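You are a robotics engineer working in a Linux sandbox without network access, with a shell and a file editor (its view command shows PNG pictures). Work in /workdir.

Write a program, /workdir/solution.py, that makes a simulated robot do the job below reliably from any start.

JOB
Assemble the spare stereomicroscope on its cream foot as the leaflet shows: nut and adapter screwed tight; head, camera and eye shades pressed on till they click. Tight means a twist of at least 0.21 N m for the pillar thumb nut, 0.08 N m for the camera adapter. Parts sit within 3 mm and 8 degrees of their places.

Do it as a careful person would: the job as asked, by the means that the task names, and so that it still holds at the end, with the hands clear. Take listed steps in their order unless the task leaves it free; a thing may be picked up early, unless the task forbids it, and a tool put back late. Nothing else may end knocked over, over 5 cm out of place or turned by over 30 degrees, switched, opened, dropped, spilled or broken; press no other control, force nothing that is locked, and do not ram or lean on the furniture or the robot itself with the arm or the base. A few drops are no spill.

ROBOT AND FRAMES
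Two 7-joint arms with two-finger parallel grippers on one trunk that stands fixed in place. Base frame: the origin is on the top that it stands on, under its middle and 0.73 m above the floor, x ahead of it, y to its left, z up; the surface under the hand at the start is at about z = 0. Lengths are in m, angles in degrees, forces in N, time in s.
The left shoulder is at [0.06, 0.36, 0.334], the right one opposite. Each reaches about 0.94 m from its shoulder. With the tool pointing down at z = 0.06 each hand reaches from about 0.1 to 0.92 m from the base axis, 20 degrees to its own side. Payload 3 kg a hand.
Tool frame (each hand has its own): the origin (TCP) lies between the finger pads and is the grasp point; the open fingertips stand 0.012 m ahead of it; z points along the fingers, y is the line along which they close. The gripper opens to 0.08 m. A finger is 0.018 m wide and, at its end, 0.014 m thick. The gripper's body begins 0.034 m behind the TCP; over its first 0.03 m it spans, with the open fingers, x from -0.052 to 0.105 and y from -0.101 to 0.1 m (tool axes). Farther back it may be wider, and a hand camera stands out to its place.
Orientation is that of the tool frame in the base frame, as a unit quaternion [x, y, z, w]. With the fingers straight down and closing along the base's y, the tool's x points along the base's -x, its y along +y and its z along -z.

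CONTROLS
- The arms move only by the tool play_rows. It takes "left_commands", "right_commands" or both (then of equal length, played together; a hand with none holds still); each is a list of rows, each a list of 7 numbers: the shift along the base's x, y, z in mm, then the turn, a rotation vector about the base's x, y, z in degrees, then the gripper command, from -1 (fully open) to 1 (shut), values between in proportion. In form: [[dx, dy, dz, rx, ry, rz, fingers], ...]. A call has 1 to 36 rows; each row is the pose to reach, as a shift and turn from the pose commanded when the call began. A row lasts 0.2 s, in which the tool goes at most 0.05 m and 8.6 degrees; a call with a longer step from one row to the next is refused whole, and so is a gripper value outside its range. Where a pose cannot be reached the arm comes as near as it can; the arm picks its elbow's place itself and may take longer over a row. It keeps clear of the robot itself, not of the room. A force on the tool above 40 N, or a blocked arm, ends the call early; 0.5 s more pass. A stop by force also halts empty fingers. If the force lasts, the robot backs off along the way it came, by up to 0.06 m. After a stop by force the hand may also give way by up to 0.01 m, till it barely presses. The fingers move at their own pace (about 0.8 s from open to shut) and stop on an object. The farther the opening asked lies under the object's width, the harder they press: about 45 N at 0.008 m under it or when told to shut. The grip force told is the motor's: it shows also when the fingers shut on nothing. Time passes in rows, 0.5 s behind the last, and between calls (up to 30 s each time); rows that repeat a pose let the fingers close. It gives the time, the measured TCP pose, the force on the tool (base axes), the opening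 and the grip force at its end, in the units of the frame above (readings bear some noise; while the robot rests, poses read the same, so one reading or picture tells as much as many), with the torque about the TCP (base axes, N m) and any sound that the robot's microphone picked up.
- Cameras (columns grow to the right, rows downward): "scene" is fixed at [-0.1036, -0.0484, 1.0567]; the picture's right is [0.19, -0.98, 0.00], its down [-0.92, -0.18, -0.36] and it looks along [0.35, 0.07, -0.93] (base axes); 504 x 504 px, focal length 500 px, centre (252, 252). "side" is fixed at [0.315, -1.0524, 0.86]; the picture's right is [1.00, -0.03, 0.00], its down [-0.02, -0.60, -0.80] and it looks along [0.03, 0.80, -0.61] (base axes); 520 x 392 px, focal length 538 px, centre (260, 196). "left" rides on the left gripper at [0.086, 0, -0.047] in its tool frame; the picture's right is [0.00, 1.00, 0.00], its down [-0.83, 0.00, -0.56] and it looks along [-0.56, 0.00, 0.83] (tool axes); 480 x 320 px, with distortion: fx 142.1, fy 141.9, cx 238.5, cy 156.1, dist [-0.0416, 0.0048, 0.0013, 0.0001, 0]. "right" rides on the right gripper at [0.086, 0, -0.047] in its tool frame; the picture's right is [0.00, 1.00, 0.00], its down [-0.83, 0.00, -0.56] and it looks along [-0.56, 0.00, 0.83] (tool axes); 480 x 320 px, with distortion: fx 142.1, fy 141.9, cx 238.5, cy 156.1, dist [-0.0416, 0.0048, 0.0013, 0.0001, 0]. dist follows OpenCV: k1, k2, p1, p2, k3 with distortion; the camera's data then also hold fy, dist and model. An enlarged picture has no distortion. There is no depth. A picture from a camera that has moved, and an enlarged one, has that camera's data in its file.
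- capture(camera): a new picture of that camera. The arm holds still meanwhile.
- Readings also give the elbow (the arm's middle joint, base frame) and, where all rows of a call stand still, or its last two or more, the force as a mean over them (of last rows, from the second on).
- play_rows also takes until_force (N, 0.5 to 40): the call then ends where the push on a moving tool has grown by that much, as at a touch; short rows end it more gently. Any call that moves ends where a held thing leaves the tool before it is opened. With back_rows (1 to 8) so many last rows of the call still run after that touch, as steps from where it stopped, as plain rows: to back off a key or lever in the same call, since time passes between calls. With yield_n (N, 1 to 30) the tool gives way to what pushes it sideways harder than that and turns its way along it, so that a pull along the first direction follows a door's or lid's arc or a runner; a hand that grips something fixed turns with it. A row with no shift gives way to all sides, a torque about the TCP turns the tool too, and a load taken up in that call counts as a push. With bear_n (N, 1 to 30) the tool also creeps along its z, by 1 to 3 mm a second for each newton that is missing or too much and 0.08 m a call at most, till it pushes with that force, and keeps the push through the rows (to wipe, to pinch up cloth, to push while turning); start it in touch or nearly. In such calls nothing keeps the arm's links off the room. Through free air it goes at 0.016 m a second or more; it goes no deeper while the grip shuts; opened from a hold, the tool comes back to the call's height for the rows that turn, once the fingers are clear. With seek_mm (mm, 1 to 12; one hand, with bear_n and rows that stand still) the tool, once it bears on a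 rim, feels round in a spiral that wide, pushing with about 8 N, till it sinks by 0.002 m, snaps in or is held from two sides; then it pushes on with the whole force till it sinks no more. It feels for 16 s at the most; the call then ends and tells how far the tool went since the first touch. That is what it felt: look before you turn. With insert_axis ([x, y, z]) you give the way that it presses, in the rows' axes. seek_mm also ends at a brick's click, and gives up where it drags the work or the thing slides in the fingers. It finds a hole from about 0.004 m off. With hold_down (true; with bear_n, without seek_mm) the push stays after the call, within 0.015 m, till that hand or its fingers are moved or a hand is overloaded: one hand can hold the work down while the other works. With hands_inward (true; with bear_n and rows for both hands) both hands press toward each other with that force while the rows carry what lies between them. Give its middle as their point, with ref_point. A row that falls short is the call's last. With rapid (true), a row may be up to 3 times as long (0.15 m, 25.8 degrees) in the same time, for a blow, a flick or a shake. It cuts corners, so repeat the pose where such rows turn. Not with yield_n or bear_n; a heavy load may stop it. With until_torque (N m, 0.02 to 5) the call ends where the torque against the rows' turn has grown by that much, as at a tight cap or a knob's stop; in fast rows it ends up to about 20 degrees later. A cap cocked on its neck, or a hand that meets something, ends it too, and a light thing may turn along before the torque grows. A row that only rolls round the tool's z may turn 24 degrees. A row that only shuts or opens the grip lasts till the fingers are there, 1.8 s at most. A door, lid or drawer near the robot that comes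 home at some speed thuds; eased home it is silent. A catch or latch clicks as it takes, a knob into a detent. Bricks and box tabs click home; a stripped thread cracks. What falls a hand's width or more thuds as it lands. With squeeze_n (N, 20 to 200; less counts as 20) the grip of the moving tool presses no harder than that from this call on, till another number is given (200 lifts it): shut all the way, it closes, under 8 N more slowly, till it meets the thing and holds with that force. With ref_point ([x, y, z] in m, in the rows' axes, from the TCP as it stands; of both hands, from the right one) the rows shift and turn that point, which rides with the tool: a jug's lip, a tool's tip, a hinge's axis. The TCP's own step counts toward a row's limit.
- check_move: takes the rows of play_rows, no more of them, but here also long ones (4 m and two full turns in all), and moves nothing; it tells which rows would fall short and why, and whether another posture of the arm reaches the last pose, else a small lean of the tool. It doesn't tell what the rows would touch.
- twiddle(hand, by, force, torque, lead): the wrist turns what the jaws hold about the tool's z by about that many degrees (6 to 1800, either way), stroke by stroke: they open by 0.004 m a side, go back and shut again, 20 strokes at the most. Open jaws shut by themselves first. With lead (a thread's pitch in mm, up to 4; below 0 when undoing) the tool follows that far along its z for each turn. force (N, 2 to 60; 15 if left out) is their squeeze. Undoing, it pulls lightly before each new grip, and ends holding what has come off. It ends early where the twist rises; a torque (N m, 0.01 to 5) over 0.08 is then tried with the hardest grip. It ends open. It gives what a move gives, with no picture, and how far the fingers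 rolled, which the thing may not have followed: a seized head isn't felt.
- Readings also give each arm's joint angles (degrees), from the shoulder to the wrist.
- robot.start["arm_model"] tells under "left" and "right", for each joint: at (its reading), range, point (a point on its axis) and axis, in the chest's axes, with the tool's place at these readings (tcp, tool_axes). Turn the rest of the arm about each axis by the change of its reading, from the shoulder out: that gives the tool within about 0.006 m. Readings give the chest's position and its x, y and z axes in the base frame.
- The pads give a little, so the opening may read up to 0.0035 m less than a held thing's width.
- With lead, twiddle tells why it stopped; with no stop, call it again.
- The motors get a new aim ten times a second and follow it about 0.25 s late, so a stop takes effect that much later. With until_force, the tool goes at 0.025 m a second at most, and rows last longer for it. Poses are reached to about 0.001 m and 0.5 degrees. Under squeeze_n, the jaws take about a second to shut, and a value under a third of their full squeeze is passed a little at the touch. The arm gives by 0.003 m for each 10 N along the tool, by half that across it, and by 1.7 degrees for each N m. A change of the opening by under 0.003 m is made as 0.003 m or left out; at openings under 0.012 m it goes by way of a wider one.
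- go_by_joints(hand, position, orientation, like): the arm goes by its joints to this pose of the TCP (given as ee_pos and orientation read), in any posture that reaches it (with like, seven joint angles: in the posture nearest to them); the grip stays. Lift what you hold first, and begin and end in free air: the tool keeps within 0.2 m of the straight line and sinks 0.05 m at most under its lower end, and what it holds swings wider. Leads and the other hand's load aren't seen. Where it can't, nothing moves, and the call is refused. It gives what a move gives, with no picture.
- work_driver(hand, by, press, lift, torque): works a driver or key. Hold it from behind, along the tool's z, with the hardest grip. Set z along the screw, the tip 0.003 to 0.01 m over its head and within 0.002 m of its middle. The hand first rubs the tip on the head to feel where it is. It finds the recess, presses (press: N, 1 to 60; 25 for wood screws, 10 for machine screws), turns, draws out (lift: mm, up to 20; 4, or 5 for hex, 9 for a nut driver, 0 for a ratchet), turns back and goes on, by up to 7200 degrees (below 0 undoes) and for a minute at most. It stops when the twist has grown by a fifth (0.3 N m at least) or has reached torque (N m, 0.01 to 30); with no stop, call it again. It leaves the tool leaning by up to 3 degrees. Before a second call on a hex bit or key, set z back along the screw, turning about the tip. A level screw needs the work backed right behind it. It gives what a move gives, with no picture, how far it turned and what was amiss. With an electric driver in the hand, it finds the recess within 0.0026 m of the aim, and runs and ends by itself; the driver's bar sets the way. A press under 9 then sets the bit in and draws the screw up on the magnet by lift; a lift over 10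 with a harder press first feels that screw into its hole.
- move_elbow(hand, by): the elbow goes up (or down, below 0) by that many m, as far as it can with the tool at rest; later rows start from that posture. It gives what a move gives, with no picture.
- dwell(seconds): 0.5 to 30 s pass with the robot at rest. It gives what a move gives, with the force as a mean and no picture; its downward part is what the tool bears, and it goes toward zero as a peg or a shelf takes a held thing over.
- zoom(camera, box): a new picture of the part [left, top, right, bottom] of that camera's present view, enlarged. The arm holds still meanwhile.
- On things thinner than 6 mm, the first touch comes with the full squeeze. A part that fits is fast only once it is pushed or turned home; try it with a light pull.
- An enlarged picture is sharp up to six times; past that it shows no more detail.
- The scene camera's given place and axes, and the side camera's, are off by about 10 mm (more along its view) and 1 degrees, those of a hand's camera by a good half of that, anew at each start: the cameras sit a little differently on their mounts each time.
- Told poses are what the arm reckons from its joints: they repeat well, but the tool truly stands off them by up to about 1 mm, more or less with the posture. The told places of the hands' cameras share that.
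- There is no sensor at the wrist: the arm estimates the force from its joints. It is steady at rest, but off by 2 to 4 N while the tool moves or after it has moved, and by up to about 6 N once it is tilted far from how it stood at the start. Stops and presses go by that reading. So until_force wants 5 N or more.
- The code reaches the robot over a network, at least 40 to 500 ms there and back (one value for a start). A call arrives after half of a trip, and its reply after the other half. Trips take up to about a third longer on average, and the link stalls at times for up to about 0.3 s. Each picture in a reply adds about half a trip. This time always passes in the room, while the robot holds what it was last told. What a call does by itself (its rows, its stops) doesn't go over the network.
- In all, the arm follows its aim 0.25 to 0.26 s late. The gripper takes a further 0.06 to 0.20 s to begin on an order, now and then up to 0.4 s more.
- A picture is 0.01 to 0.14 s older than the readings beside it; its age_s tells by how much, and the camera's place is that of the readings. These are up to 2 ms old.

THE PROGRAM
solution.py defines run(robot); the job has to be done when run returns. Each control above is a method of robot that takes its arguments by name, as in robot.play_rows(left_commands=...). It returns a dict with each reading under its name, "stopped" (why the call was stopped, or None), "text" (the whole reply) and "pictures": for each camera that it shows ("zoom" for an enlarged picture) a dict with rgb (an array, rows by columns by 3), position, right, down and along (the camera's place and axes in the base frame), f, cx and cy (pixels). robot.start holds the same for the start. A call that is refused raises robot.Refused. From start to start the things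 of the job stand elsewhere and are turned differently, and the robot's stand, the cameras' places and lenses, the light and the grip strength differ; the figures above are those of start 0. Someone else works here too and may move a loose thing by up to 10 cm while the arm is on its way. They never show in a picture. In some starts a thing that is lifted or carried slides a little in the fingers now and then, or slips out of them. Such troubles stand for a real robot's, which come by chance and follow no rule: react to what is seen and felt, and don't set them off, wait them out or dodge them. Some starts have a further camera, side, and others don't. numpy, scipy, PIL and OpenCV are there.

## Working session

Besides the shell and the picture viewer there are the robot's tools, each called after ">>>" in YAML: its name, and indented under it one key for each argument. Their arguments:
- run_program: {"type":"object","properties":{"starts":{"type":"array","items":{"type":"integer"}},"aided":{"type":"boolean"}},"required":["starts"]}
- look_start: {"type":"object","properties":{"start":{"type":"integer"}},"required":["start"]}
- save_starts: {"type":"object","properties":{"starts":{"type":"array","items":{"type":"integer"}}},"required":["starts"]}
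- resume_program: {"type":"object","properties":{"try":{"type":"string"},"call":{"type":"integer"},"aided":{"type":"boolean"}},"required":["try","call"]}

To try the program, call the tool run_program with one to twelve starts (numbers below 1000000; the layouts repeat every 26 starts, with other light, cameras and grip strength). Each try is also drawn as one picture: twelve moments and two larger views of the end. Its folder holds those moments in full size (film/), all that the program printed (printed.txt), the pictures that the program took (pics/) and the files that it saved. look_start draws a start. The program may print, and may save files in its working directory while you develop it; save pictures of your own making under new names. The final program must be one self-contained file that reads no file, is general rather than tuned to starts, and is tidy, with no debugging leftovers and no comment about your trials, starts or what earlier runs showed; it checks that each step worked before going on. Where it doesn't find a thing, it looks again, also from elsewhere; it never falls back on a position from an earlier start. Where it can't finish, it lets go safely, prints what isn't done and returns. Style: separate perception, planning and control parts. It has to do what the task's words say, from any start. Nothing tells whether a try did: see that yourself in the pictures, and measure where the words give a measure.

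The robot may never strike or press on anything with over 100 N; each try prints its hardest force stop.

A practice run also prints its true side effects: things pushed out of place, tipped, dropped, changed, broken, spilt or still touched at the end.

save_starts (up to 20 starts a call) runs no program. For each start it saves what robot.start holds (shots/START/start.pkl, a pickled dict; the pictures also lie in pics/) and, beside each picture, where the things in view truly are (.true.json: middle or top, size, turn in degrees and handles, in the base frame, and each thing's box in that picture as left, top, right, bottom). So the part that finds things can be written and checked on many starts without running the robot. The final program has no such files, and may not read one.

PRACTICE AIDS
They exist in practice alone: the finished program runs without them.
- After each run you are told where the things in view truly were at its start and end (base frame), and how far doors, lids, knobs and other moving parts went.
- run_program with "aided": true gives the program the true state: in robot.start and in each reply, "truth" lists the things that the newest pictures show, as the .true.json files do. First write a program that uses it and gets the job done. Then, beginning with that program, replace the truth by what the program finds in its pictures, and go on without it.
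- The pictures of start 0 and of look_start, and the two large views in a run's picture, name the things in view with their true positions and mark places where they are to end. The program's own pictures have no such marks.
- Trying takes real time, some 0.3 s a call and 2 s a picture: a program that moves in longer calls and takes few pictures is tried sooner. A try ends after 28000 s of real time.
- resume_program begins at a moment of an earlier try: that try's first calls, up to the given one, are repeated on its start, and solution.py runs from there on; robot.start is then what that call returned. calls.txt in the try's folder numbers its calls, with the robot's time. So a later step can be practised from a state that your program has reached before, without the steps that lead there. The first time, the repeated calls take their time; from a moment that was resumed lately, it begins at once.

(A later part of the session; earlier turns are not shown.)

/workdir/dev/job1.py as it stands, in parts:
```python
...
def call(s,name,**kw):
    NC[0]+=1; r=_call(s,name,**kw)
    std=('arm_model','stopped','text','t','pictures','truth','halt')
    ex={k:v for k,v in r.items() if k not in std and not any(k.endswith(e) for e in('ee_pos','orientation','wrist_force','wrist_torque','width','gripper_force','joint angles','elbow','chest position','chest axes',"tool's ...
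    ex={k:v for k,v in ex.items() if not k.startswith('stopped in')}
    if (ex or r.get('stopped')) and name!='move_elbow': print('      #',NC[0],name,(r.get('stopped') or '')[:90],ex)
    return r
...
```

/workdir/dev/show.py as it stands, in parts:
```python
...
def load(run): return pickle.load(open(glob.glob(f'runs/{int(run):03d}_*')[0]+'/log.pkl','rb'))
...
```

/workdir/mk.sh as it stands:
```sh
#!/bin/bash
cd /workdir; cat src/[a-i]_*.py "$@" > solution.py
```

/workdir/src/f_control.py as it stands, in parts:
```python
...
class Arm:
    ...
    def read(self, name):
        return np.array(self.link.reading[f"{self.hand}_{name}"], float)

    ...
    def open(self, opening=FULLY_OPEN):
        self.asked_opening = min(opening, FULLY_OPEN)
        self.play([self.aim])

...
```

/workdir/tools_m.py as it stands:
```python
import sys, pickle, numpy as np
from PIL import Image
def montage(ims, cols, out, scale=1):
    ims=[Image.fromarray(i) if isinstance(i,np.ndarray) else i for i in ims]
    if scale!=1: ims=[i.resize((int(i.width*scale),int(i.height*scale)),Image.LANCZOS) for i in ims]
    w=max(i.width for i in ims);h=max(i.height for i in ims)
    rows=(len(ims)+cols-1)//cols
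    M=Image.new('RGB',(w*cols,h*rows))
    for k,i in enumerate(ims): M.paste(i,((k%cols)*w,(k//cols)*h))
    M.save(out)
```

>>> run_program:
  starts: [1,2,3,4,5,7]
  aided: true

```text
start 1: the program ran to its end; ended at 79 s after 58 calls; force stops 0; side effects: none; picture: runs/027_start1/film.png
truly, at the start (base frame, m): microscope foot middle [0.378, -0.018, 0.076], turned -89.0 degrees; stage disc middle [0.135, 0.245, 0.005], turned -140.0 degrees; stage clip middle [0.249, 0.254, 0.009], turned 64.0 degrees; stage clip middle [0.299, 0.114, 0.009], turned 109.0 degrees; stop collar middle [0.236, -0.037, 0.012], turned 179.0 degrees; focus arm middle [0.387, 0.225, 0.024], turned -90.0 degrees; blue focus wheel middle [0.508, 0.268, 0.01], turned -113.0 degrees; blue focus wheel middle [0.221, 0.183, 0.01], turned -138.0 degrees; yellow-banded light ring middle [0.177, -0.131, 0.018], turned -89.0 degrees; zoom objective middle [0.126, 0.029, 0.044], turned -41.0 degrees; ribbed zoom ring middle [0.173, -0.231, 0.01], turned 178.0 degrees; eyepiece middle [0.425, 0.147, 0.025], turned 179.0 degrees; eyepiece middle [0.211, 0.058, 0.025], turned 3.0 degrees; pillar thumb nut middle [0.305, 0.407, 0.01], turned 12.0 degrees; binocular head middle [0.341, -0.173, 0.035], turned -104.0 degrees; camera adapter middle [0.449, -0.269, 0.015], turned 171.0 degrees
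truly, at the end (base frame, m): microscope foot middle [0.378, -0.018, 0.076], turned -89.0 degrees; stage disc middle [0.135, 0.245, 0.005], turned -140.0 degrees; stage clip middle [0.249, 0.254, 0.009], turned 64.0 degrees; stage clip middle [0.299, 0.114, 0.009], turned 109.0 degrees; stop collar middle [0.236, -0.037, 0.012], turned 179.0 degrees; focus arm middle [0.387, 0.225, 0.024], turned -90.0 degrees; blue focus wheel middle [0.508, 0.268, 0.01], turned -113.0 degrees; blue focus wheel middle [0.221, 0.183, 0.01], turned -138.0 degrees; yellow-banded light ring middle [0.177, -0.131, 0.018], turned -89.0 degrees; zoom objective middle [0.126, 0.029, 0.044], turned -41.0 degrees; ribbed zoom ring middle [0.173, -0.231, 0.01], turned 178.0 degrees; eyepiece middle [0.425, 0.147, 0.025], turned 179.0 degrees; eyepiece middle [0.211, 0.058, 0.025], turned 3.0 degrees; pillar thumb nut middle [0.305, 0.407, 0.01], turned 12.0 degrees; binocular head middle [0.341, -0.173, 0.035], turned -104.0 degrees; camera adapter middle [0.449, -0.269, 0.015], turned 171.0 degrees
      # 1 play_rows  {'head pan, tilt': [-4.7, 62.2]}
      # 2 play_rows  {'head pan, tilt': [-4.7, 62.2]}
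      # 3 play_rows  {'head pan, tilt': [-4.7, 62.2]}
      # 4 play_rows  {'head pan, tilt': [-4.7, 62.2]}
left True [ 12. -29. -16. 122.  -8.  99.  -1.] 8
      # 13 play_rows  {'head pan, tilt': [-4.7, 62.2]}
left True [ 23. -30.   8. 124.  12.  99.  30.] 7
      # 21 play_rows  {'head pan, tilt': [-4.7, 62.2]}
      # 22 play_rows  {'head pan, tilt': [-4.7, 62.2]}
right True [  0. -31.  27. 122.  20. 102.  23.] 7
      # 30 play_rows  {'head pan, tilt': [-4.7, 62.2]}
right True [ -9. -25.   7. 119.   2.  98.  -3.] 6
      # 37 play_rows  {'head pan, tilt': [-4.7, 62.2]}
no view -70
      # 39 play_rows  {'head pan, tilt': [-4.7, 62.2]}
      # 41 play_rows  {'head pan, tilt': [-4.7, 62.2]}
      # 43 play_rows  {'head pan, tilt': [-4.7, 62.2]}
      # 45 play_rows  {'head pan, tilt': [-4.7, 62.2]}
right [-0.9 -0.4  5.9  0.3  0.3  0. ] [377.91 -17.99] -89.41489810744199 [0.8  0.71 0.72 0.77 0.68] [0.83 0.91 1.53 0.75 3.3 ]
      # 47 play_rows  {'head pan, tilt': [-4.7, 62.2]}
      # 48 play_rows  {'head pan, tilt': [-4.7, 62.2]}
      # 50 play_rows  {'head pan, tilt': [-4.7, 62.2]}
      # 52 play_rows  {'head pan, tilt': [-4.7, 62.2]}
      # 54 play_rows  {'head pan, tilt': [-4.7, 62.2]}
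      # 56 play_rows  {'head pan, tilt': [-4.7, 62.2]}
no view 70
left [ 3.5  0.2 -0.5  0.4 -0.1  0.2] [377.61 -18.46] -89.42541862985209 [0.76 0.66 0.63 0.71 0.72] [0.44 0.8  0.98 1.12 1.38]

start 2: the program ran to its end; ended at 86 s after 65 calls; force stops 0; side effects: none; picture: runs/027_start2/film.png
truly, at the start (base frame, m): microscope foot middle [0.374, 0.145, 0.076], turned -88.0 degrees; stage disc middle [0.198, 0.2, 0.005], turned 8.0 degrees; stage clip middle [0.217, 0.402, 0.009], turned -122.0 degrees; stage clip middle [0.492, 0.44, 0.009], turned 49.0 degrees; stop collar middle [0.249, 0.297, 0.012], turned -51.0 degrees; focus arm middle [0.373, 0.377, 0.024], turned -109.0 degrees; blue focus wheel middle [0.265, 0.475, 0.01], turned 3.0 degrees; blue focus wheel middle [0.399, 0.472, 0.01], turned 170.0 degrees; yellow-banded light ring middle [0.294, -0.129, 0.018], turned -18.0 degrees; zoom objective middle [0.127, -0.176, 0.044], turned -17.0 degrees; ribbed zoom ring middle [0.155, 0.024, 0.01], turned 63.0 degrees; eyepiece middle [0.511, -0.084, 0.025], turned -102.0 degrees; eyepiece middle [0.377, -0.253, 0.025], turned -145.0 degrees; pillar thumb nut middle [0.355, 0.534, 0.01], turned 12.0 degrees; binocular head middle [0.369, -0.016, 0.035], turned -14.0 degrees; camera adapter middle [0.44, -0.231, 0.015], turned -174.0 degrees
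truly, at the end (base frame, m): microscope foot middle [0.374, 0.145, 0.076], turned -88.0 degrees; stage disc middle [0.198, 0.2, 0.005], turned 8.0 degrees; stage clip middle [0.217, 0.402, 0.009], turned -122.0 degrees; stage clip middle [0.492, 0.44, 0.009], turned 49.0 degrees; stop collar middle [0.249, 0.297, 0.012], turned -51.0 degrees; focus arm middle [0.373, 0.377, 0.024], turned -109.0 degrees; blue focus wheel middle [0.265, 0.475, 0.01], turned 3.0 degrees; blue focus wheel middle [0.399, 0.472, 0.01], turned 170.0 degrees; yellow-banded light ring middle [0.294, -0.129, 0.018], turned -18.0 degrees; zoom objective middle [0.127, -0.176, 0.044], turned -17.0 degrees; ribbed zoom ring middle [0.155, 0.024, 0.01], turned 63.0 degrees; eyepiece middle [0.511, -0.084, 0.025], turned -102.0 degrees; eyepiece middle [0.377, -0.253, 0.025], turned -145.0 degrees; pillar thumb nut middle [0.355, 0.534, 0.01], turned 12.0 degrees; binocular head middle [0.369, -0.016, 0.035], turned -14.0 degrees; camera adapter middle [0.44, -0.231, 0.015], turned -174.0 degrees
left True [ -1. -27.  -6. 122.  -4.  98.  -6.] 8
left True [ 11. -31.  17. 123.  16. 101.  25.] 8
right True [ 16. -28.  16. 122.  15.  99.  29.] 7
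right True [  5. -25.  -4. 119.  -1.  98.   2.] 6
right [ 0.2 -0.2 16.5 -0.  -0.8  0.2] [374.09 144.75] -87.55363429523634 [0.7  0.6  0.62 0.71 0.67 0.66] [0.84 1.5  0.32 1.33 0.66 2.77]
left [ 5.3  2.5 -4.   0.  -0.3 -0.1] [373.22 145.45] -87.49304333109562 [0.76 0.67 0.66 0.72 0.74 0.71] [0.47 2.91 0.88 1.31 2.24 1.26]

start 3: the program ran to its end; ended at 101 s after 64 calls; force stops 0; side effects: none; picture: runs/027_start3/film.png
truly, at the start (base frame, m): microscope foot middle [0.338, 0.072, 0.076], turned -96.0 degrees; stage disc middle [0.153, 0.177, 0.005], turned 172.0 degrees; stage clip middle [0.25, 0.277, 0.009], turned 164.0 degrees; stage clip middle [0.333, 0.486, 0.009], turned 72.0 degrees; stop collar middle [0.276, 0.356, 0.012], turned 174.0 degrees; focus arm middle [0.413, 0.225, 0.024], turned -88.0 degrees; blue focus wheel middle [0.168, 0.298, 0.01], turned -144.0 degrees; blue focus wheel middle [0.437, 0.342, 0.01], turned 140.0 degrees; yellow-banded light ring middle [0.183, 0.0, 0.018], turned -165.0 degrees; zoom objective middle [0.161, -0.235, 0.044], turned -169.0 degrees; ribbed zoom ring middle [0.524, -0.397, 0.01], turned -57.0 degrees; eyepiece middle [0.35, -0.234, 0.025], turned 89.0 degrees; eyepiece middle [0.269, -0.241, 0.025], turned 13.0 degrees; pillar thumb nut middle [0.348, 0.341, 0.01], turned 31.0 degrees; binocular head middle [0.249, -0.114, 0.035], turned 92.0 degrees; camera adapter middle [0.454, -0.14, 0.015], turned 37.0 degrees
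truly, at the end (base frame, m): microscope foot middle [0.338, 0.072, 0.076], turned -96.0 degrees; stage disc middle [0.153, 0.177, 0.005], turned 172.0 degrees; stage clip middle [0.25, 0.277, 0.009], turned 164.0 degrees; stage clip middle [0.333, 0.486, 0.009], turned 72.0 degrees; stop collar middle [0.276, 0.356, 0.012], turned 174.0 degrees; focus arm middle [0.413, 0.225, 0.024], turned -88.0 degrees; blue focus wheel middle [0.168, 0.298, 0.01], turned -144.0 degrees; blue focus wheel middle [0.437, 0.342, 0.01], turned 140.0 degrees; yellow-banded light ring middle [0.183, 0.0, 0.018], turned -165.0 degrees; zoom objective middle [0.161, -0.235, 0.044], turned -169.0 degrees; ribbed zoom ring middle [0.524, -0.397, 0.01], turned -57.0 degrees; eyepiece middle [0.35, -0.234, 0.025], turned 89.0 degrees; eyepiece middle [0.269, -0.241, 0.025], turned 13.0 degrees; pillar thumb nut middle [0.348, 0.341, 0.01], turned 31.0 degrees; binocular head middle [0.249, -0.114, 0.035], turned 92.0 degrees; camera adapter middle [0.454, -0.14, 0.015], turned 37.0 degrees
left True [  0. -28.  -7. 122.  -4.  99.  -6.] 8
left True [ 12. -31.  16. 124.  15. 100.  26.] 7
right True [ 21. -28.  12. 122.  14.  99.  31.] 8
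right True [ 10. -25.  -8. 119.  -2.  98.   3.] 6
right [ 0.4 -7.9 -0.   0.3  0.1  0.2] [338.31  72.07] -95.59111480074706 [0.7  0.61 0.66 0.66 0.7  0.67] [0.64 1.07 0.75 1.55 0.63 2.45]
left [  2.5  -1.3 -11.3   0.2   0.5   0.2] [338.32  71.92] -95.78112786836985 [0.72 0.63 0.68 0.7  0.72 0.65] [0.66 0.69 1.06 0.55 0.94 0.4 ]

start 4: the program ran to its end; ended at 111 s after 63 calls; force stops 0; side effects: none; picture: runs/027_start4/film.png
truly, at the start (base frame, m): microscope foot middle [0.269, -0.023, 0.076], turned 97.0 degrees; stage disc middle [0.27, 0.142, 0.005], turned -82.0 degrees; stage clip middle [0.256, 0.215, 0.009], turned 165.0 degrees; stage clip middle [0.459, 0.098, 0.009], turned 35.0 degrees; stop collar middle [0.363, 0.211, 0.012], turned -17.0 degrees; focus arm middle [0.058, 0.146, 0.024], turned -131.0 degrees; blue focus wheel middle [0.431, -0.009, 0.01], turned 135.0 degrees; blue focus wheel middle [0.305, 0.348, 0.01], turned 147.0 degrees; yellow-banded light ring middle [0.405, -0.394, 0.018], turned -143.0 degrees; zoom objective middle [0.155, -0.168, 0.044], turned -35.0 degrees; ribbed zoom ring middle [0.192, -0.408, 0.01], turned -173.0 degrees; eyepiece middle [0.414, -0.288, 0.025], turned -59.0 degrees; eyepiece middle [0.138, -0.254, 0.025], turned -62.0 degrees; pillar thumb nut middle [0.118, 0.033, 0.01], turned 168.0 degrees; binocular head middle [0.303, -0.26, 0.035], turned -101.0 degrees; camera adapter middle [0.42, -0.08, 0.015], turned -56.0 degrees
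truly, at the end (base frame, m): microscope foot middle [0.269, -0.023, 0.076], turned 97.0 degrees; stage disc middle [0.27, 0.142, 0.005], turned -82.0 degrees; stage clip middle [0.256, 0.215, 0.009], turned 165.0 degrees; stage clip middle [0.459, 0.098, 0.009], turned 35.0 degrees; stop collar middle [0.363, 0.211, 0.012], turned -17.0 degrees; focus arm middle [0.058, 0.146, 0.024], turned -131.0 degrees; blue focus wheel middle [0.431, -0.009, 0.01], turned 135.0 degrees; blue focus wheel middle [0.305, 0.348, 0.01], turned 147.0 degrees; yellow-banded light ring middle [0.405, -0.394, 0.018], turned -143.0 degrees; zoom objective middle [0.155, -0.168, 0.044], turned -35.0 degrees; ribbed zoom ring middle [0.192, -0.408, 0.01], turned -173.0 degrees; eyepiece middle [0.414, -0.288, 0.025], turned -59.0 degrees; eyepiece middle [0.138, -0.254, 0.025], turned -62.0 degrees; pillar thumb nut middle [0.118, 0.033, 0.01], turned 168.0 degrees; binocular head middle [0.303, -0.26, 0.035], turned -101.0 degrees; camera adapter middle [0.42, -0.08, 0.015], turned -56.0 degrees
left True [ 12. -28. -15. 121.  -8.  99.  -1.] 8
left True [ 22. -30.   9. 124.  12.  99.  30.] 7
right True [  9. -30.  21. 122.  17. 100.  27.] 8
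right True [ -2. -25.   1. 119.   0.  98.  -0.] 6
no view 70
right [-6.8  1.3  7.   0.3  0.1 -0.4] [269.62 -23.2 ] 97.39067269868097 [0.68 0.7  0.71 0.72 0.78] [0.52 1.72 1.75 0.92 1.49]
left [-3.7 -2.  -5.9  0.   0.8 -0.2] [270.21 -23.02] 97.34711108689775 [0.67 0.68 0.68 0.72 0.73 0.68] [1.72 1.32 0.88 0.57 2.34 3.31]

start 5: the program ran to its end; ended at 74 s after 62 calls; force stops 0; side effects: none; picture: runs/027_start5/film.png
truly, at the start (base frame, m): microscope foot middle [0.34, 0.04, 0.076], turned -90.0 degrees; stage disc middle [0.034, 0.121, 0.005], turned -164.0 degrees; stage clip middle [0.508, 0.313, 0.009], turned -120.0 degrees; stage clip middle [0.566, 0.289, 0.009], turned -103.0 degrees; stop collar middle [0.52, 0.208, 0.012], turned 42.0 degrees; focus arm middle [0.362, 0.271, 0.024], turned -80.0 degrees; blue focus wheel middle [0.006, 0.229, 0.01], turned -137.0 degrees; blue focus wheel middle [0.394, 0.171, 0.01], turned -160.0 degrees; yellow-banded light ring middle [0.166, -0.24, 0.018], turned 92.0 degrees; zoom objective middle [0.183, -0.064, 0.044], turned -129.0 degrees; ribbed zoom ring middle [0.349, -0.109, 0.01], turned 32.0 degrees; eyepiece middle [0.239, -0.315, 0.025], turned 133.0 degrees; eyepiece middle [0.335, 0.158, 0.025], turned -120.0 degrees; pillar thumb nut middle [0.249, 0.18, 0.01], turned -50.0 degrees; binocular head middle [0.442, -0.267, 0.035], turned -84.0 degrees; camera adapter middle [0.144, 0.068, 0.015], turned -110.0 degrees
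truly, at the end (base frame, m): microscope foot middle [0.34, 0.04, 0.076], turned -90.0 degrees; stage disc middle [0.034, 0.121, 0.005], turned -164.0 degrees; stage clip middle [0.508, 0.313, 0.009], turned -120.0 degrees; stage clip middle [0.566, 0.289, 0.009], turned -103.0 degrees; stop collar middle [0.52, 0.208, 0.012], turned 42.0 degrees; focus arm middle [0.362, 0.271, 0.024], turned -80.0 degrees; blue focus wheel middle [0.006, 0.229, 0.01], turned -137.0 degrees; blue focus wheel middle [0.394, 0.171, 0.01], turned -160.0 degrees; yellow-banded light ring middle [0.166, -0.24, 0.018], turned 92.0 degrees; zoom objective middle [0.183, -0.064, 0.044], turned -129.0 degrees; ribbed zoom ring middle [0.349, -0.109, 0.01], turned 32.0 degrees; eyepiece middle [0.239, -0.315, 0.025], turned 133.0 degrees; eyepiece middle [0.335, 0.158, 0.025], turned -120.0 degrees; pillar thumb nut middle [0.249, 0.18, 0.01], turned -50.0 degrees; binocular head middle [0.442, -0.267, 0.035], turned -84.0 degrees; camera adapter middle [0.144, 0.068, 0.015], turned -110.0 degrees
left True [  3. -28.  -9. 122.  -5.  98.  -5.] 8
left True [ 15. -30.  14. 124.  14. 100.  27.] 7
right True [ 10. -30.  20. 122.  17. 100.  27.] 8
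right True [ -1. -24.   0. 119.   0.  98.  -0.] 6
right [ 2.4 -3.  -6.3  0.3 -0.2 -0.3] [340.21  39.73] -90.031363960472 [0.76 0.67 0.72 0.76 0.75 0.7 ] [0.93 1.43 0.67 2.31 0.5  2.46]
no view 70
left [-1.5 -2.5 -5.8 -0.6  0.1 -0.2] [339.21  39.9 ] -89.97482012519393 [0.74 0.65 0.63 0.7  0.69] [0.6  2.02 0.43 1.05 0.74]

start 7: the program ran to its end; ended at 108 s after 64 calls; force stops 0; side effects: none; picture: runs/027_start7/film.png
truly, at the start (base frame, m): microscope foot middle [0.384, 0.158, 0.076], turned -88.0 degrees; stage disc middle [0.123, 0.473, 0.005], turned -55.0 degrees; stage clip middle [0.147, 0.251, 0.009], turned 140.0 degrees; stage clip middle [0.176, 0.351, 0.009], turned -164.0 degrees; stop collar middle [0.199, 0.073, 0.012], turned -87.0 degrees; focus arm middle [0.536, 0.491, 0.024], turned -179.0 degrees; blue focus wheel middle [0.217, 0.209, 0.01], turned -86.0 degrees; blue focus wheel middle [0.444, 0.432, 0.01], turned 91.0 degrees; yellow-banded light ring middle [0.426, -0.061, 0.018], turned 88.0 degrees; zoom objective middle [0.265, 0.026, 0.044], turned -103.0 degrees; ribbed zoom ring middle [0.062, -0.098, 0.01], turned 67.0 degrees; eyepiece middle [0.484, -0.208, 0.025], turned 161.0 degrees; eyepiece middle [0.359, -0.021, 0.025], turned 125.0 degrees; pillar thumb nut middle [0.435, 0.536, 0.01], turned 9.0 degrees; binocular head middle [0.276, 0.325, 0.035], turned 137.0 degrees; camera adapter middle [0.198, -0.036, 0.015], turned 70.0 degrees
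truly, at the end (base frame, m): microscope foot middle [0.384, 0.158, 0.076], turned -88.0 degrees; stage disc middle [0.123, 0.473, 0.005], turned -55.0 degrees; stage clip middle [0.147, 0.251, 0.009], turned 140.0 degrees; stage clip middle [0.176, 0.351, 0.009], turned -164.0 degrees; stop collar middle [0.199, 0.073, 0.012], turned -87.0 degrees; focus arm middle [0.536, 0.491, 0.024], turned -179.0 degrees; blue focus wheel middle [0.217, 0.209, 0.01], turned -86.0 degrees; blue focus wheel middle [0.444, 0.432, 0.01], turned 91.0 degrees; yellow-banded light ring middle [0.426, -0.061, 0.018], turned 88.0 degrees; zoom objective middle [0.265, 0.026, 0.044], turned -103.0 degrees; ribbed zoom ring middle [0.062, -0.098, 0.01], turned 67.0 degrees; eyepiece middle [0.484, -0.208, 0.025], turned 161.0 degrees; eyepiece middle [0.359, -0.021, 0.025], turned 125.0 degrees; pillar thumb nut middle [0.435, 0.536, 0.01], turned 9.0 degrees; binocular head middle [0.276, 0.325, 0.035], turned 137.0 degrees; camera adapter middle [0.198, -0.036, 0.015], turned 70.0 degrees
left True [  4. -28. -10. 122.  -6.  99.  -4.] 8
left True [ 16. -30.  14. 124.  14. 100.  28.] 7
right True [ 15. -28.  16. 122.  15.  99.  29.] 8
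right True [  5. -24.  -4. 119.  -1.  98.   1.] 6
right [-2.4 -1.4  0.1 -0.2 -0.3  0.1] [383.86 158.03] -87.80669949405255 [0.78 0.62 0.67 0.75 0.75 0.7 ] [1.92 1.15 1.75 2.62 1.62 2.8 ]
left [-5.2 -2.9  2.9  0.2  0.3  0.1] [383.4  157.16] -87.90371944120591 [0.81 0.7  0.68 0.73 0.79 0.75] [0.65 3.02 1.3  1.34 2.07 1.99]
```

```bash
cd /workdir && sed -i "s/std=('arm_model',/std=('head pan, tilt','arm_model',/" dev/job1.py; ./mk.sh dev/job1.py dev/exp_survey.py; cat > dev/sv.py <<'E'
exec(open('/workdir/dev/show.py').read().split("if __name__")[0])
import json,time
def survey(n): return pickle.load(open(sorted(glob.glob(f'runs/02[78]_start{n}/survey.pkl'))[-1],'rb'))
def things(n):
    seen={}
    for f in glob.glob(f'/workdir/shots/{n}/pics/*.true.json'):
        for t in json.load(open(f))['things']: seen[(t['name'],tuple(t['centre']))]=t
    return list(seen.values())
E
python3 - <<'E'
exec(open('/workdir/dev/sv.py').read())
montage([s['pic']['rgb'] for n in (1,5) for s in survey(n)['scans']],4,'m.png',.6)
E
```

```text
(no output)
```

View /workdir/m.png

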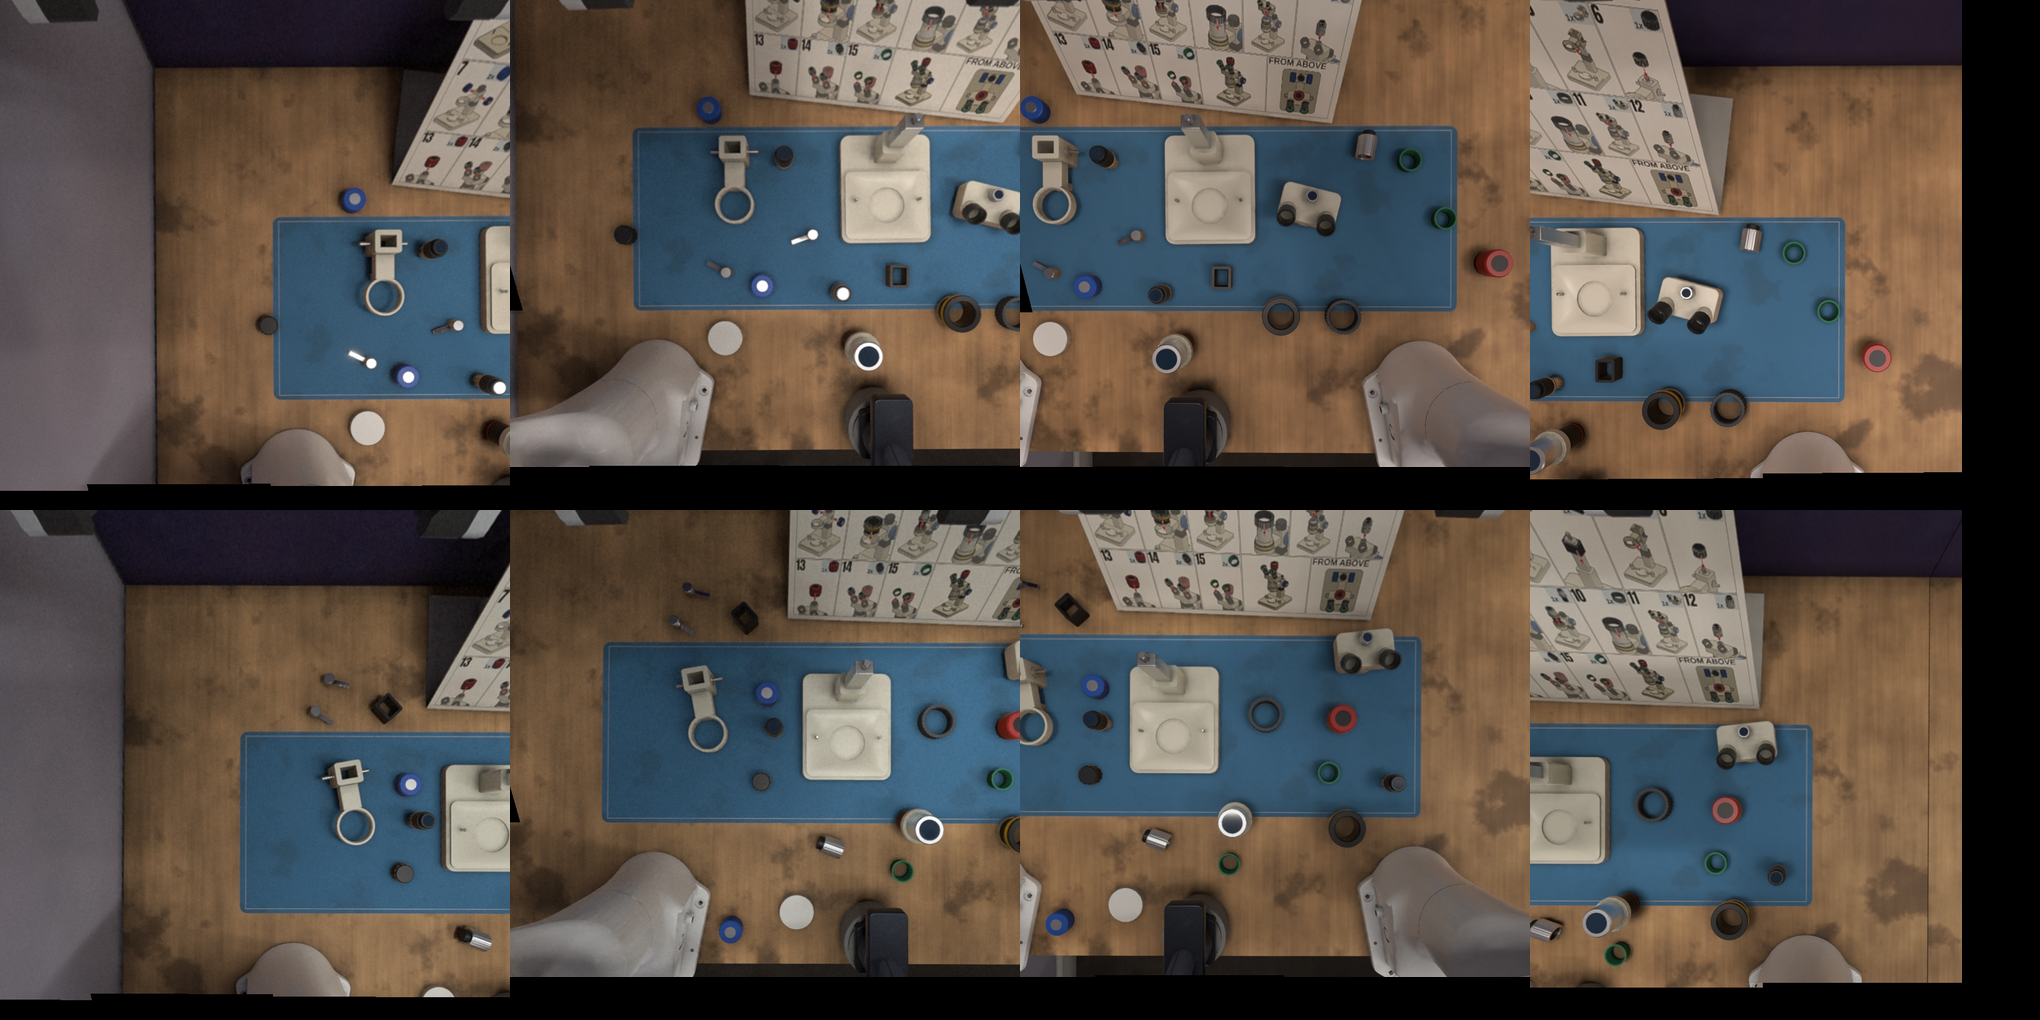

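>>> run_program:
  starts: [0,6,8,9,10,11,12]
  aided: true

```text
start 0: the program ran to its end; ended at 84 s after 63 calls; force stops 0; side effects: none; picture: runs/028_start0/film.png
truly, at the start (base frame, m): microscope foot middle [0.371, 0.078, 0.076], turned -73.0 degrees; stage disc middle [0.323, 0.276, 0.005], turned 160.0 degrees; stage clip middle [0.454, 0.213, 0.009], turned 159.0 degrees; stage clip middle [0.402, 0.358, 0.009], turned -118.0 degrees; stop collar middle [0.403, 0.27, 0.012], turned -174.0 degrees; focus arm middle [0.448, 0.479, 0.024], turned -96.0 degrees; blue focus wheel middle [0.335, 0.396, 0.01], turned 88.0 degrees; blue focus wheel middle [0.258, 0.377, 0.01], turned 79.0 degrees; yellow-banded light ring middle [0.198, -0.097, 0.018], turned 168.0 degrees; zoom objective middle [0.211, -0.288, 0.044], turned 174.0 degrees; ribbed zoom ring middle [0.323, -0.235, 0.01], turned -22.0 degrees; eyepiece middle [0.196, 0.0, 0.025], turned 167.0 degrees; eyepiece middle [0.431, -0.185, 0.025], turned -43.0 degrees; pillar thumb nut middle [0.227, 0.194, 0.01], turned 163.0 degrees; binocular head middle [0.295, -0.129, 0.035], turned -80.0 degrees; camera adapter middle [0.12, -0.105, 0.015], turned 119.0 degrees
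truly, at the end (base frame, m): microscope foot middle [0.371, 0.078, 0.076], turned -73.0 degrees; stage disc middle [0.323, 0.276, 0.005], turned 160.0 degrees; stage clip middle [0.454, 0.213, 0.009], turned 159.0 degrees; stage clip middle [0.402, 0.358, 0.009], turned -118.0 degrees; stop collar middle [0.403, 0.27, 0.012], turned -174.0 degrees; focus arm middle [0.448, 0.479, 0.024], turned -96.0 degrees; blue focus wheel middle [0.335, 0.396, 0.01], turned 88.0 degrees; blue focus wheel middle [0.258, 0.377, 0.01], turned 79.0 degrees; yellow-banded light ring middle [0.198, -0.097, 0.018], turned 168.0 degrees; zoom objective middle [0.211, -0.288, 0.044], turned 174.0 degrees; ribbed zoom ring middle [0.323, -0.235, 0.01], turned -22.0 degrees; eyepiece middle [0.196, 0.0, 0.025], turned 167.0 degrees; eyepiece middle [0.431, -0.185, 0.025], turned -43.0 degrees; pillar thumb nut middle [0.227, 0.194, 0.01], turned 163.0 degrees; binocular head middle [0.295, -0.129, 0.035], turned -80.0 degrees; camera adapter middle [0.12, -0.105, 0.015], turned 119.0 degrees
left True [  2. -28.  -8. 122.  -5.  98.  -5.] 8
left True [ 14. -30.  15. 124.  14. 100.  27.] 7
right True [ 12. -29.  19. 122.  16. 100.  28.] 8
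right True [  1. -24.  -1. 119.  -0.  98.   0.] 6
no view -70
right [ 1.9  6.  -2.3  0.5 -0.2 -0.5] [370.74  78.52] -73.21434343300038 [0.76 0.72 0.69 0.7  0.71] [2.34 2.69 1.29 0.74 3.  ]
left [  1.4   2.7 -12.8   0.2   0.1   0.1] [369.96  78.14] -73.670371269047 [0.75 0.67 0.68 0.71 0.75 0.66] [1.36 0.74 0.87 0.75 1.86 1.84]

start 6: the program ran to its end; ended at 96 s after 62 calls; force stops 0; side effects: none; picture: runs/028_start6/film.png
truly, at the start (base frame, m): microscope foot middle [0.343, 0.055, 0.076], turned -96.0 degrees; stage disc middle [0.131, 0.139, 0.005], turned -67.0 degrees; stage clip middle [0.22, 0.148, 0.009], turned -84.0 degrees; stage clip middle [0.305, 0.184, 0.009], turned 146.0 degrees; stop collar middle [0.18, 0.015, 0.012], turned -139.0 degrees; focus arm middle [0.378, 0.328, 0.024], turned 107.0 degrees; blue focus wheel middle [0.052, 0.193, 0.01], turned 38.0 degrees; blue focus wheel middle [0.222, 0.383, 0.01], turned 38.0 degrees; yellow-banded light ring middle [0.164, -0.089, 0.018], turned 16.0 degrees; zoom objective middle [0.175, -0.256, 0.044], turned 10.0 degrees; ribbed zoom ring middle [0.504, -0.403, 0.01], turned 85.0 degrees; eyepiece middle [0.234, -0.167, 0.025], turned -35.0 degrees; eyepiece middle [0.406, -0.093, 0.025], turned 119.0 degrees; pillar thumb nut middle [0.429, 0.236, 0.01], turned 99.0 degrees; binocular head middle [0.332, -0.099, 0.035], turned -87.0 degrees; camera adapter middle [0.052, -0.108, 0.015], turned 44.0 degrees
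truly, at the end (base frame, m): microscope foot middle [0.343, 0.055, 0.076], turned -96.0 degrees; stage disc middle [0.131, 0.139, 0.005], turned -67.0 degrees; stage clip middle [0.22, 0.148, 0.009], turned -84.0 degrees; stage clip middle [0.305, 0.184, 0.009], turned 146.0 degrees; stop collar middle [0.18, 0.015, 0.012], turned -139.0 degrees; focus arm middle [0.378, 0.328, 0.024], turned 107.0 degrees; blue focus wheel middle [0.052, 0.193, 0.01], turned 38.0 degrees; blue focus wheel middle [0.222, 0.383, 0.01], turned 38.0 degrees; yellow-banded light ring middle [0.164, -0.089, 0.018], turned 16.0 degrees; zoom objective middle [0.175, -0.256, 0.044], turned 10.0 degrees; ribbed zoom ring middle [0.504, -0.403, 0.01], turned 85.0 degrees; eyepiece middle [0.234, -0.167, 0.025], turned -35.0 degrees; eyepiece middle [0.406, -0.093, 0.025], turned 119.0 degrees; pillar thumb nut middle [0.429, 0.236, 0.01], turned 99.0 degrees; binocular head middle [0.332, -0.099, 0.035], turned -87.0 degrees; camera adapter middle [0.052, -0.108, 0.015], turned 44.0 degrees
left True [  1. -28.  -8. 122.  -4.  99.  -5.] 8
left True [ 13. -30.  16. 124.  15. 100.  26.] 7
right True [  7. -30.  22. 122.  18. 101.  26.] 8
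right True [ -3. -24.   2. 119.   1.  98.  -1.] 6
right [-0.5  0.3 -3.5 -0.  -0.7  0.4] [342.92  54.75] -95.48534686860138 [0.73 0.66 0.7  0.71 0.72 0.69] [0.9  1.68 0.47 2.81 0.65 2.93]
no view 70
left [ 0.2 -2.9 -7.3 -0.6  0.5 -0.4] [342.95  55.64] -95.4798907897195 [0.81 0.67 0.71 0.74 0.74] [0.79 1.12 0.62 0.66 0.86]

start 8: the program ran to its end; ended at 76 s after 59 calls; force stops 0; side effects: none; picture: runs/028_start8/film.png
truly, at the start (base frame, m): microscope foot middle [0.361, 0.01, 0.076], turned -90.0 degrees; stage disc middle [0.309, 0.42, 0.005], turned -173.0 degrees; stage clip middle [0.159, 0.083, 0.009], turned 131.0 degrees; stage clip middle [0.469, 0.345, 0.009], turned 10.0 degrees; stop collar middle [0.327, -0.127, 0.012], turned -127.0 degrees; focus arm middle [0.291, 0.292, 0.024], turned 129.0 degrees; blue focus wheel middle [0.471, 0.419, 0.01], turned 67.0 degrees; blue focus wheel middle [0.089, 0.128, 0.01], turned 117.0 degrees; yellow-banded light ring middle [0.257, 0.139, 0.018], turned 118.0 degrees; zoom objective middle [0.213, -0.033, 0.044], turned -3.0 degrees; ribbed zoom ring middle [0.194, -0.27, 0.01], turned -145.0 degrees; eyepiece middle [0.525, -0.271, 0.025], turned 127.0 degrees; eyepiece middle [0.44, 0.164, 0.025], turned 123.0 degrees; pillar thumb nut middle [0.341, 0.135, 0.01], turned 169.0 degrees; binocular head middle [0.22, -0.133, 0.035], turned -1.0 degrees; camera adapter middle [0.093, 0.003, 0.015], turned -167.0 degrees
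truly, at the end (base frame, m): microscope foot middle [0.361, 0.01, 0.076], turned -90.0 degrees; stage disc middle [0.309, 0.42, 0.005], turned -173.0 degrees; stage clip middle [0.159, 0.083, 0.009], turned 131.0 degrees; stage clip middle [0.469, 0.345, 0.009], turned 10.0 degrees; stop collar middle [0.327, -0.127, 0.012], turned -127.0 degrees; focus arm middle [0.291, 0.292, 0.024], turned 129.0 degrees; blue focus wheel middle [0.471, 0.419, 0.01], turned 67.0 degrees; blue focus wheel middle [0.089, 0.128, 0.01], turned 117.0 degrees; yellow-banded light ring middle [0.257, 0.139, 0.018], turned 118.0 degrees; zoom objective middle [0.213, -0.033, 0.044], turned -3.0 degrees; ribbed zoom ring middle [0.194, -0.27, 0.01], turned -145.0 degrees; eyepiece middle [0.525, -0.271, 0.025], turned 127.0 degrees; eyepiece middle [0.44, 0.164, 0.025], turned 123.0 degrees; pillar thumb nut middle [0.341, 0.135, 0.01], turned 169.0 degrees; binocular head middle [0.22, -0.133, 0.035], turned -1.0 degrees; camera adapter middle [0.093, 0.003, 0.015], turned -167.0 degrees
left True [-12. -27.   3. 121.  -1.  99. -10.] 8
left True [ -1. -33.  25. 123.  19. 103.  21.] 7
right True [ 19. -28.  13. 122.  14.  99.  30.] 8
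right True [  8. -25.  -6. 119.  -2.  98.   2.] 6
no view -70
right [-1.3 -4.  -9.4  0.2 -0.4  0.4] [361.53  10.65] -90.25365920818167 [0.78 0.65 0.69 0.71 0.68] [1.67 1.44 3.01 0.76 4.03]
no view 70
left [ 4.2  3.  -6.4 -0.1  0.3 -0.2] [360.53   9.66] -90.6885684931336 [0.7  0.62 0.63 0.66 0.7 ] [1.45 1.06 0.72 0.77 2.08]

start 9: the program ran to its end; ended at 73 s after 62 calls; force stops 0; side effects: none; picture: runs/028_start9/film.png
truly, at the start (base frame, m): microscope foot middle [0.375, -0.086, 0.076], turned -97.0 degrees; stage disc middle [0.352, 0.063, 0.005], turned 87.0 degrees; stage clip middle [0.211, 0.322, 0.009], turned -24.0 degrees; stage clip middle [0.101, 0.083, 0.009], turned -17.0 degrees; stop collar middle [0.162, -0.007, 0.012], turned -38.0 degrees; focus arm middle [0.426, 0.225, 0.024], turned -19.0 degrees; blue focus wheel middle [0.337, 0.396, 0.01], turned 27.0 degrees; blue focus wheel middle [0.54, 0.267, 0.01], turned 82.0 degrees; yellow-banded light ring middle [0.142, -0.214, 0.018], turned 89.0 degrees; zoom objective middle [0.185, -0.115, 0.044], turned 20.0 degrees; ribbed zoom ring middle [0.176, -0.445, 0.01], turned 40.0 degrees; eyepiece middle [0.5, -0.336, 0.025], turned -180.0 degrees; eyepiece middle [0.42, -0.336, 0.025], turned 101.0 degrees; pillar thumb nut middle [0.439, -0.21, 0.01], turned -148.0 degrees; binocular head middle [0.325, -0.274, 0.035], turned -155.0 degrees; camera adapter middle [0.363, -0.403, 0.015], turned -96.0 degrees
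truly, at the end (base frame, m): microscope foot middle [0.375, -0.086, 0.076], turned -97.0 degrees; stage disc middle [0.352, 0.063, 0.005], turned 87.0 degrees; stage clip middle [0.211, 0.322, 0.009], turned -24.0 degrees; stage clip middle [0.101, 0.083, 0.009], turned -17.0 degrees; stop collar middle [0.162, -0.007, 0.012], turned -38.0 degrees; focus arm middle [0.426, 0.225, 0.024], turned -19.0 degrees; blue focus wheel middle [0.337, 0.396, 0.01], turned 27.0 degrees; blue focus wheel middle [0.54, 0.267, 0.01], turned 82.0 degrees; yellow-banded light ring middle [0.142, -0.214, 0.018], turned 89.0 degrees; zoom objective middle [0.185, -0.115, 0.044], turned 20.0 degrees; ribbed zoom ring middle [0.176, -0.445, 0.01], turned 40.0 degrees; eyepiece middle [0.5, -0.336, 0.025], turned -180.0 degrees; eyepiece middle [0.42, -0.336, 0.025], turned 101.0 degrees; pillar thumb nut middle [0.439, -0.21, 0.01], turned -148.0 degrees; binocular head middle [0.325, -0.274, 0.035], turned -155.0 degrees; camera adapter middle [0.363, -0.403, 0.015], turned -96.0 degrees
left True [ 16. -29. -19. 121.  -9. 100.   0.] 8
left True [ 28. -29.   5. 124.  11.  99.  32.] 7
right True [ -9. -34.  33. 121.  23. 104.  19.] 8
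right True [-19. -25.  15. 119.   5.  99.  -6.] 6
right [ 3.8 -1.1  7.8 -0.1 -0.  -0. ] [374.75 -86.67] -96.78475003942047 [0.81 0.75 0.74 0.69 0.74 0.68] [0.96 1.74 2.53 1.61 1.28 0.71]
no view 70
left [-2.6 -3.8 -6.3  0.1 -0.3  0.1] [375.16 -85.57] -96.62617919862755 [0.82 0.72 0.66 0.72 0.74] [0.76 1.3  1.64 1.36 1.04]

start 10: the program ran to its end; ended at 86 s after 61 calls; force stops 0; side effects: none; picture: runs/028_start10/film.png
truly, at the start (base frame, m): microscope foot middle [0.295, -0.072, 0.076], turned -89.0 degrees; stage disc middle [0.149, -0.026, 0.005], turned 161.0 degrees; stage clip middle [0.253, 0.212, 0.009], turned -109.0 degrees; stage clip middle [0.376, 0.049, 0.009], turned 80.0 degrees; stop collar middle [0.298, 0.307, 0.012], turned -53.0 degrees; focus arm middle [0.438, 0.269, 0.024], turned -132.0 degrees; blue focus wheel middle [0.431, -0.007, 0.01], turned 88.0 degrees; blue focus wheel middle [0.146, 0.204, 0.01], turned -176.0 degrees; yellow-banded light ring middle [0.3, 0.127, 0.018], turned -76.0 degrees; zoom objective middle [0.364, -0.354, 0.044], turned 127.0 degrees; ribbed zoom ring middle [0.458, -0.267, 0.01], turned 97.0 degrees; eyepiece middle [0.109, -0.109, 0.025], turned 112.0 degrees; eyepiece middle [0.265, -0.335, 0.025], turned -150.0 degrees; pillar thumb nut middle [0.468, -0.186, 0.01], turned -72.0 degrees; binocular head middle [0.276, -0.226, 0.035], turned -95.0 degrees; camera adapter middle [0.52, -0.38, 0.015], turned -156.0 degrees
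truly, at the end (base frame, m): microscope foot middle [0.295, -0.072, 0.076], turned -89.0 degrees; stage disc middle [0.149, -0.026, 0.005], turned 161.0 degrees; stage clip middle [0.253, 0.212, 0.009], turned -109.0 degrees; stage clip middle [0.376, 0.049, 0.009], turned 80.0 degrees; stop collar middle [0.298, 0.307, 0.012], turned -53.0 degrees; focus arm middle [0.438, 0.269, 0.024], turned -132.0 degrees; blue focus wheel middle [0.431, -0.007, 0.01], turned 88.0 degrees; blue focus wheel middle [0.146, 0.204, 0.01], turned -176.0 degrees; yellow-banded light ring middle [0.3, 0.127, 0.018], turned -76.0 degrees; zoom objective middle [0.364, -0.354, 0.044], turned 127.0 degrees; ribbed zoom ring middle [0.458, -0.267, 0.01], turned 97.0 degrees; eyepiece middle [0.109, -0.109, 0.025], turned 112.0 degrees; eyepiece middle [0.265, -0.335, 0.025], turned -150.0 degrees; pillar thumb nut middle [0.468, -0.186, 0.01], turned -72.0 degrees; binocular head middle [0.276, -0.226, 0.035], turned -95.0 degrees; camera adapter middle [0.52, -0.38, 0.015], turned -156.0 degrees
left True [  1. -27.  -7. 121.  -4.  99.  -6.] 8
left True [ 12. -31.  16. 124.  15. 100.  26.] 7
right True [ 11. -29.  19. 122.  17. 100.  28.] 8
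right True [  0. -25.  -0. 119.   0.  98.  -0.] 6
no view -70
no view 70
right [ -2.3  -0.8 -10.4  -0.2  -0.2  -0.3] [295.53 -72.43] -89.2142189018627 [0.85 0.73 0.73 0.77] [0.69 0.93 1.5  1.09]
left [-0.7 -6.2 10.6 -0.3  0.2  0.3] [294.69 -71.88] -89.2672283606465 [0.83 0.71 0.71 0.78 0.79 0.7 ] [0.72 0.83 1.24 1.49 1.21 1.03]

start 11: the program ran to its end; ended at 86 s after 61 calls; force stops 0; side effects: none; picture: runs/028_start11/film.png
truly, at the start (base frame, m): microscope foot middle [0.327, -0.059, 0.076], turned -93.0 degrees; stage disc middle [0.293, 0.185, 0.005], turned -147.0 degrees; stage clip middle [0.095, 0.163, 0.009], turned -99.0 degrees; stage clip middle [0.351, 0.311, 0.009], turned -65.0 degrees; stop collar middle [0.189, 0.253, 0.012], turned -15.0 degrees; focus arm middle [0.46, 0.356, 0.024], turned -157.0 degrees; blue focus wheel middle [0.084, 0.099, 0.01], turned 83.0 degrees; blue focus wheel middle [0.437, 0.243, 0.01], turned 4.0 degrees; yellow-banded light ring middle [0.21, 0.085, 0.018], turned 127.0 degrees; zoom objective middle [0.217, -0.365, 0.044], turned -124.0 degrees; ribbed zoom ring middle [0.367, -0.22, 0.01], turned -117.0 degrees; eyepiece middle [0.189, -0.088, 0.025], turned 18.0 degrees; eyepiece middle [0.384, 0.12, 0.025], turned -121.0 degrees; pillar thumb nut middle [0.37, 0.236, 0.01], turned -170.0 degrees; binocular head middle [0.453, -0.348, 0.035], turned 78.0 degrees; camera adapter middle [0.276, -0.221, 0.015], turned 86.0 degrees
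truly, at the end (base frame, m): microscope foot middle [0.327, -0.059, 0.076], turned -93.0 degrees; stage disc middle [0.293, 0.185, 0.005], turned -147.0 degrees; stage clip middle [0.095, 0.163, 0.009], turned -99.0 degrees; stage clip middle [0.351, 0.311, 0.009], turned -65.0 degrees; stop collar middle [0.189, 0.253, 0.012], turned -15.0 degrees; focus arm middle [0.46, 0.356, 0.024], turned -157.0 degrees; blue focus wheel middle [0.084, 0.099, 0.01], turned 83.0 degrees; blue focus wheel middle [0.437, 0.243, 0.01], turned 4.0 degrees; yellow-banded light ring middle [0.21, 0.085, 0.018], turned 127.0 degrees; zoom objective middle [0.217, -0.365, 0.044], turned -124.0 degrees; ribbed zoom ring middle [0.367, -0.22, 0.01], turned -117.0 degrees; eyepiece middle [0.189, -0.088, 0.025], turned 18.0 degrees; eyepiece middle [0.384, 0.12, 0.025], turned -121.0 degrees; pillar thumb nut middle [0.37, 0.236, 0.01], turned -170.0 degrees; binocular head middle [0.453, -0.348, 0.035], turned 78.0 degrees; camera adapter middle [0.276, -0.221, 0.015], turned 86.0 degrees
left True [  0. -27.  -7. 121.  -4.  99.  -6.] 8
left True [ 12. -31.  16. 124.  15. 100.  26.] 7
right True [ 11. -29.  19. 122.  16. 100.  28.] 8
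right True [  0. -24.  -0. 119.   0.  98.  -0.] 6
no view -70
right [ 2.1 -2.8  5.6 -0.  -0.  -0.2] [327.2  -58.33] -92.9006511947888 [0.76 0.66 0.7  0.69 0.64] [0.81 0.6  1.65 0.56 0.63]
left [ 4.9 -1.3 -0.7 -0.5 -0.2 -0.5] [326.76 -59.76] -93.06255544938068 [0.8  0.75 0.69 0.74 0.76 0.63] [0.74 0.69 1.09 1.73 0.98 0.88]

start 12: the program ran to its end; ended at 94 s after 65 calls; force stops 0; side effects: none; picture: runs/028_start12/film.png
truly, at the start (base frame, m): microscope foot middle [0.373, 0.128, 0.076], turned -84.0 degrees; stage disc middle [0.353, 0.466, 0.005], turned -74.0 degrees; stage clip middle [0.236, 0.163, 0.009], turned 111.0 degrees; stage clip middle [0.086, 0.138, 0.009], turned -149.0 degrees; stop collar middle [0.275, 0.592, 0.012], turned -9.0 degrees; focus arm middle [0.382, 0.363, 0.024], turned 82.0 degrees; blue focus wheel middle [0.349, 0.257, 0.01], turned -124.0 degrees; blue focus wheel middle [0.432, 0.464, 0.01], turned 129.0 degrees; yellow-banded light ring middle [0.157, 0.067, 0.018], turned -20.0 degrees; zoom objective middle [0.262, -0.012, 0.044], turned -12.0 degrees; ribbed zoom ring middle [0.352, -0.276, 0.01], turned 122.0 degrees; eyepiece middle [0.497, -0.183, 0.025], turned -65.0 degrees; eyepiece middle [0.267, -0.151, 0.025], turned -55.0 degrees; pillar thumb nut middle [0.162, 0.223, 0.01], turned 6.0 degrees; binocular head middle [0.396, -0.031, 0.035], turned 22.0 degrees; camera adapter middle [0.546, -0.25, 0.015], turned -156.0 degrees
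truly, at the end (base frame, m): microscope foot middle [0.373, 0.128, 0.076], turned -84.0 degrees; stage disc middle [0.353, 0.466, 0.005], turned -74.0 degrees; stage clip middle [0.236, 0.163, 0.009], turned 111.0 degrees; stage clip middle [0.086, 0.138, 0.009], turned -149.0 degrees; stop collar middle [0.275, 0.592, 0.012], turned -9.0 degrees; focus arm middle [0.382, 0.363, 0.024], turned 82.0 degrees; blue focus wheel middle [0.349, 0.257, 0.01], turned -124.0 degrees; blue focus wheel middle [0.432, 0.464, 0.01], turned 129.0 degrees; yellow-banded light ring middle [0.157, 0.067, 0.018], turned -20.0 degrees; zoom objective middle [0.262, -0.012, 0.044], turned -12.0 degrees; ribbed zoom ring middle [0.352, -0.276, 0.01], turned 122.0 degrees; eyepiece middle [0.497, -0.183, 0.025], turned -65.0 degrees; eyepiece middle [0.267, -0.151, 0.025], turned -55.0 degrees; pillar thumb nut middle [0.162, 0.223, 0.01], turned 6.0 degrees; binocular head middle [0.396, -0.031, 0.035], turned 22.0 degrees; camera adapter middle [0.546, -0.25, 0.015], turned -156.0 degrees
left True [-16. -28.   6. 122.   0.  98. -11.] 8
left True [ -4. -34.  27. 123.  20. 103.  19.] 7
right True [ 27. -27.   7. 122.  12.  98.  33.] 8
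right True [ 17. -25. -13. 119.  -4.  99.   5.] 6
right [ 6.  -3.5 -1.   0.4  0.1  0.3] [372.96 128.24] -84.53195655641332 [0.74 0.65 0.66 0.7  0.7  0.69] [1.62 1.51 0.54 2.08 1.87 2.44]
left [ 2.2 -1.9  2.5 -0.4  0.1  0. ] [372.58 127.94] -84.34122032949874 [0.78 0.68 0.67 0.72 0.77 0.75] [0.72 1.75 1.44 0.99 2.4  2.17]
```

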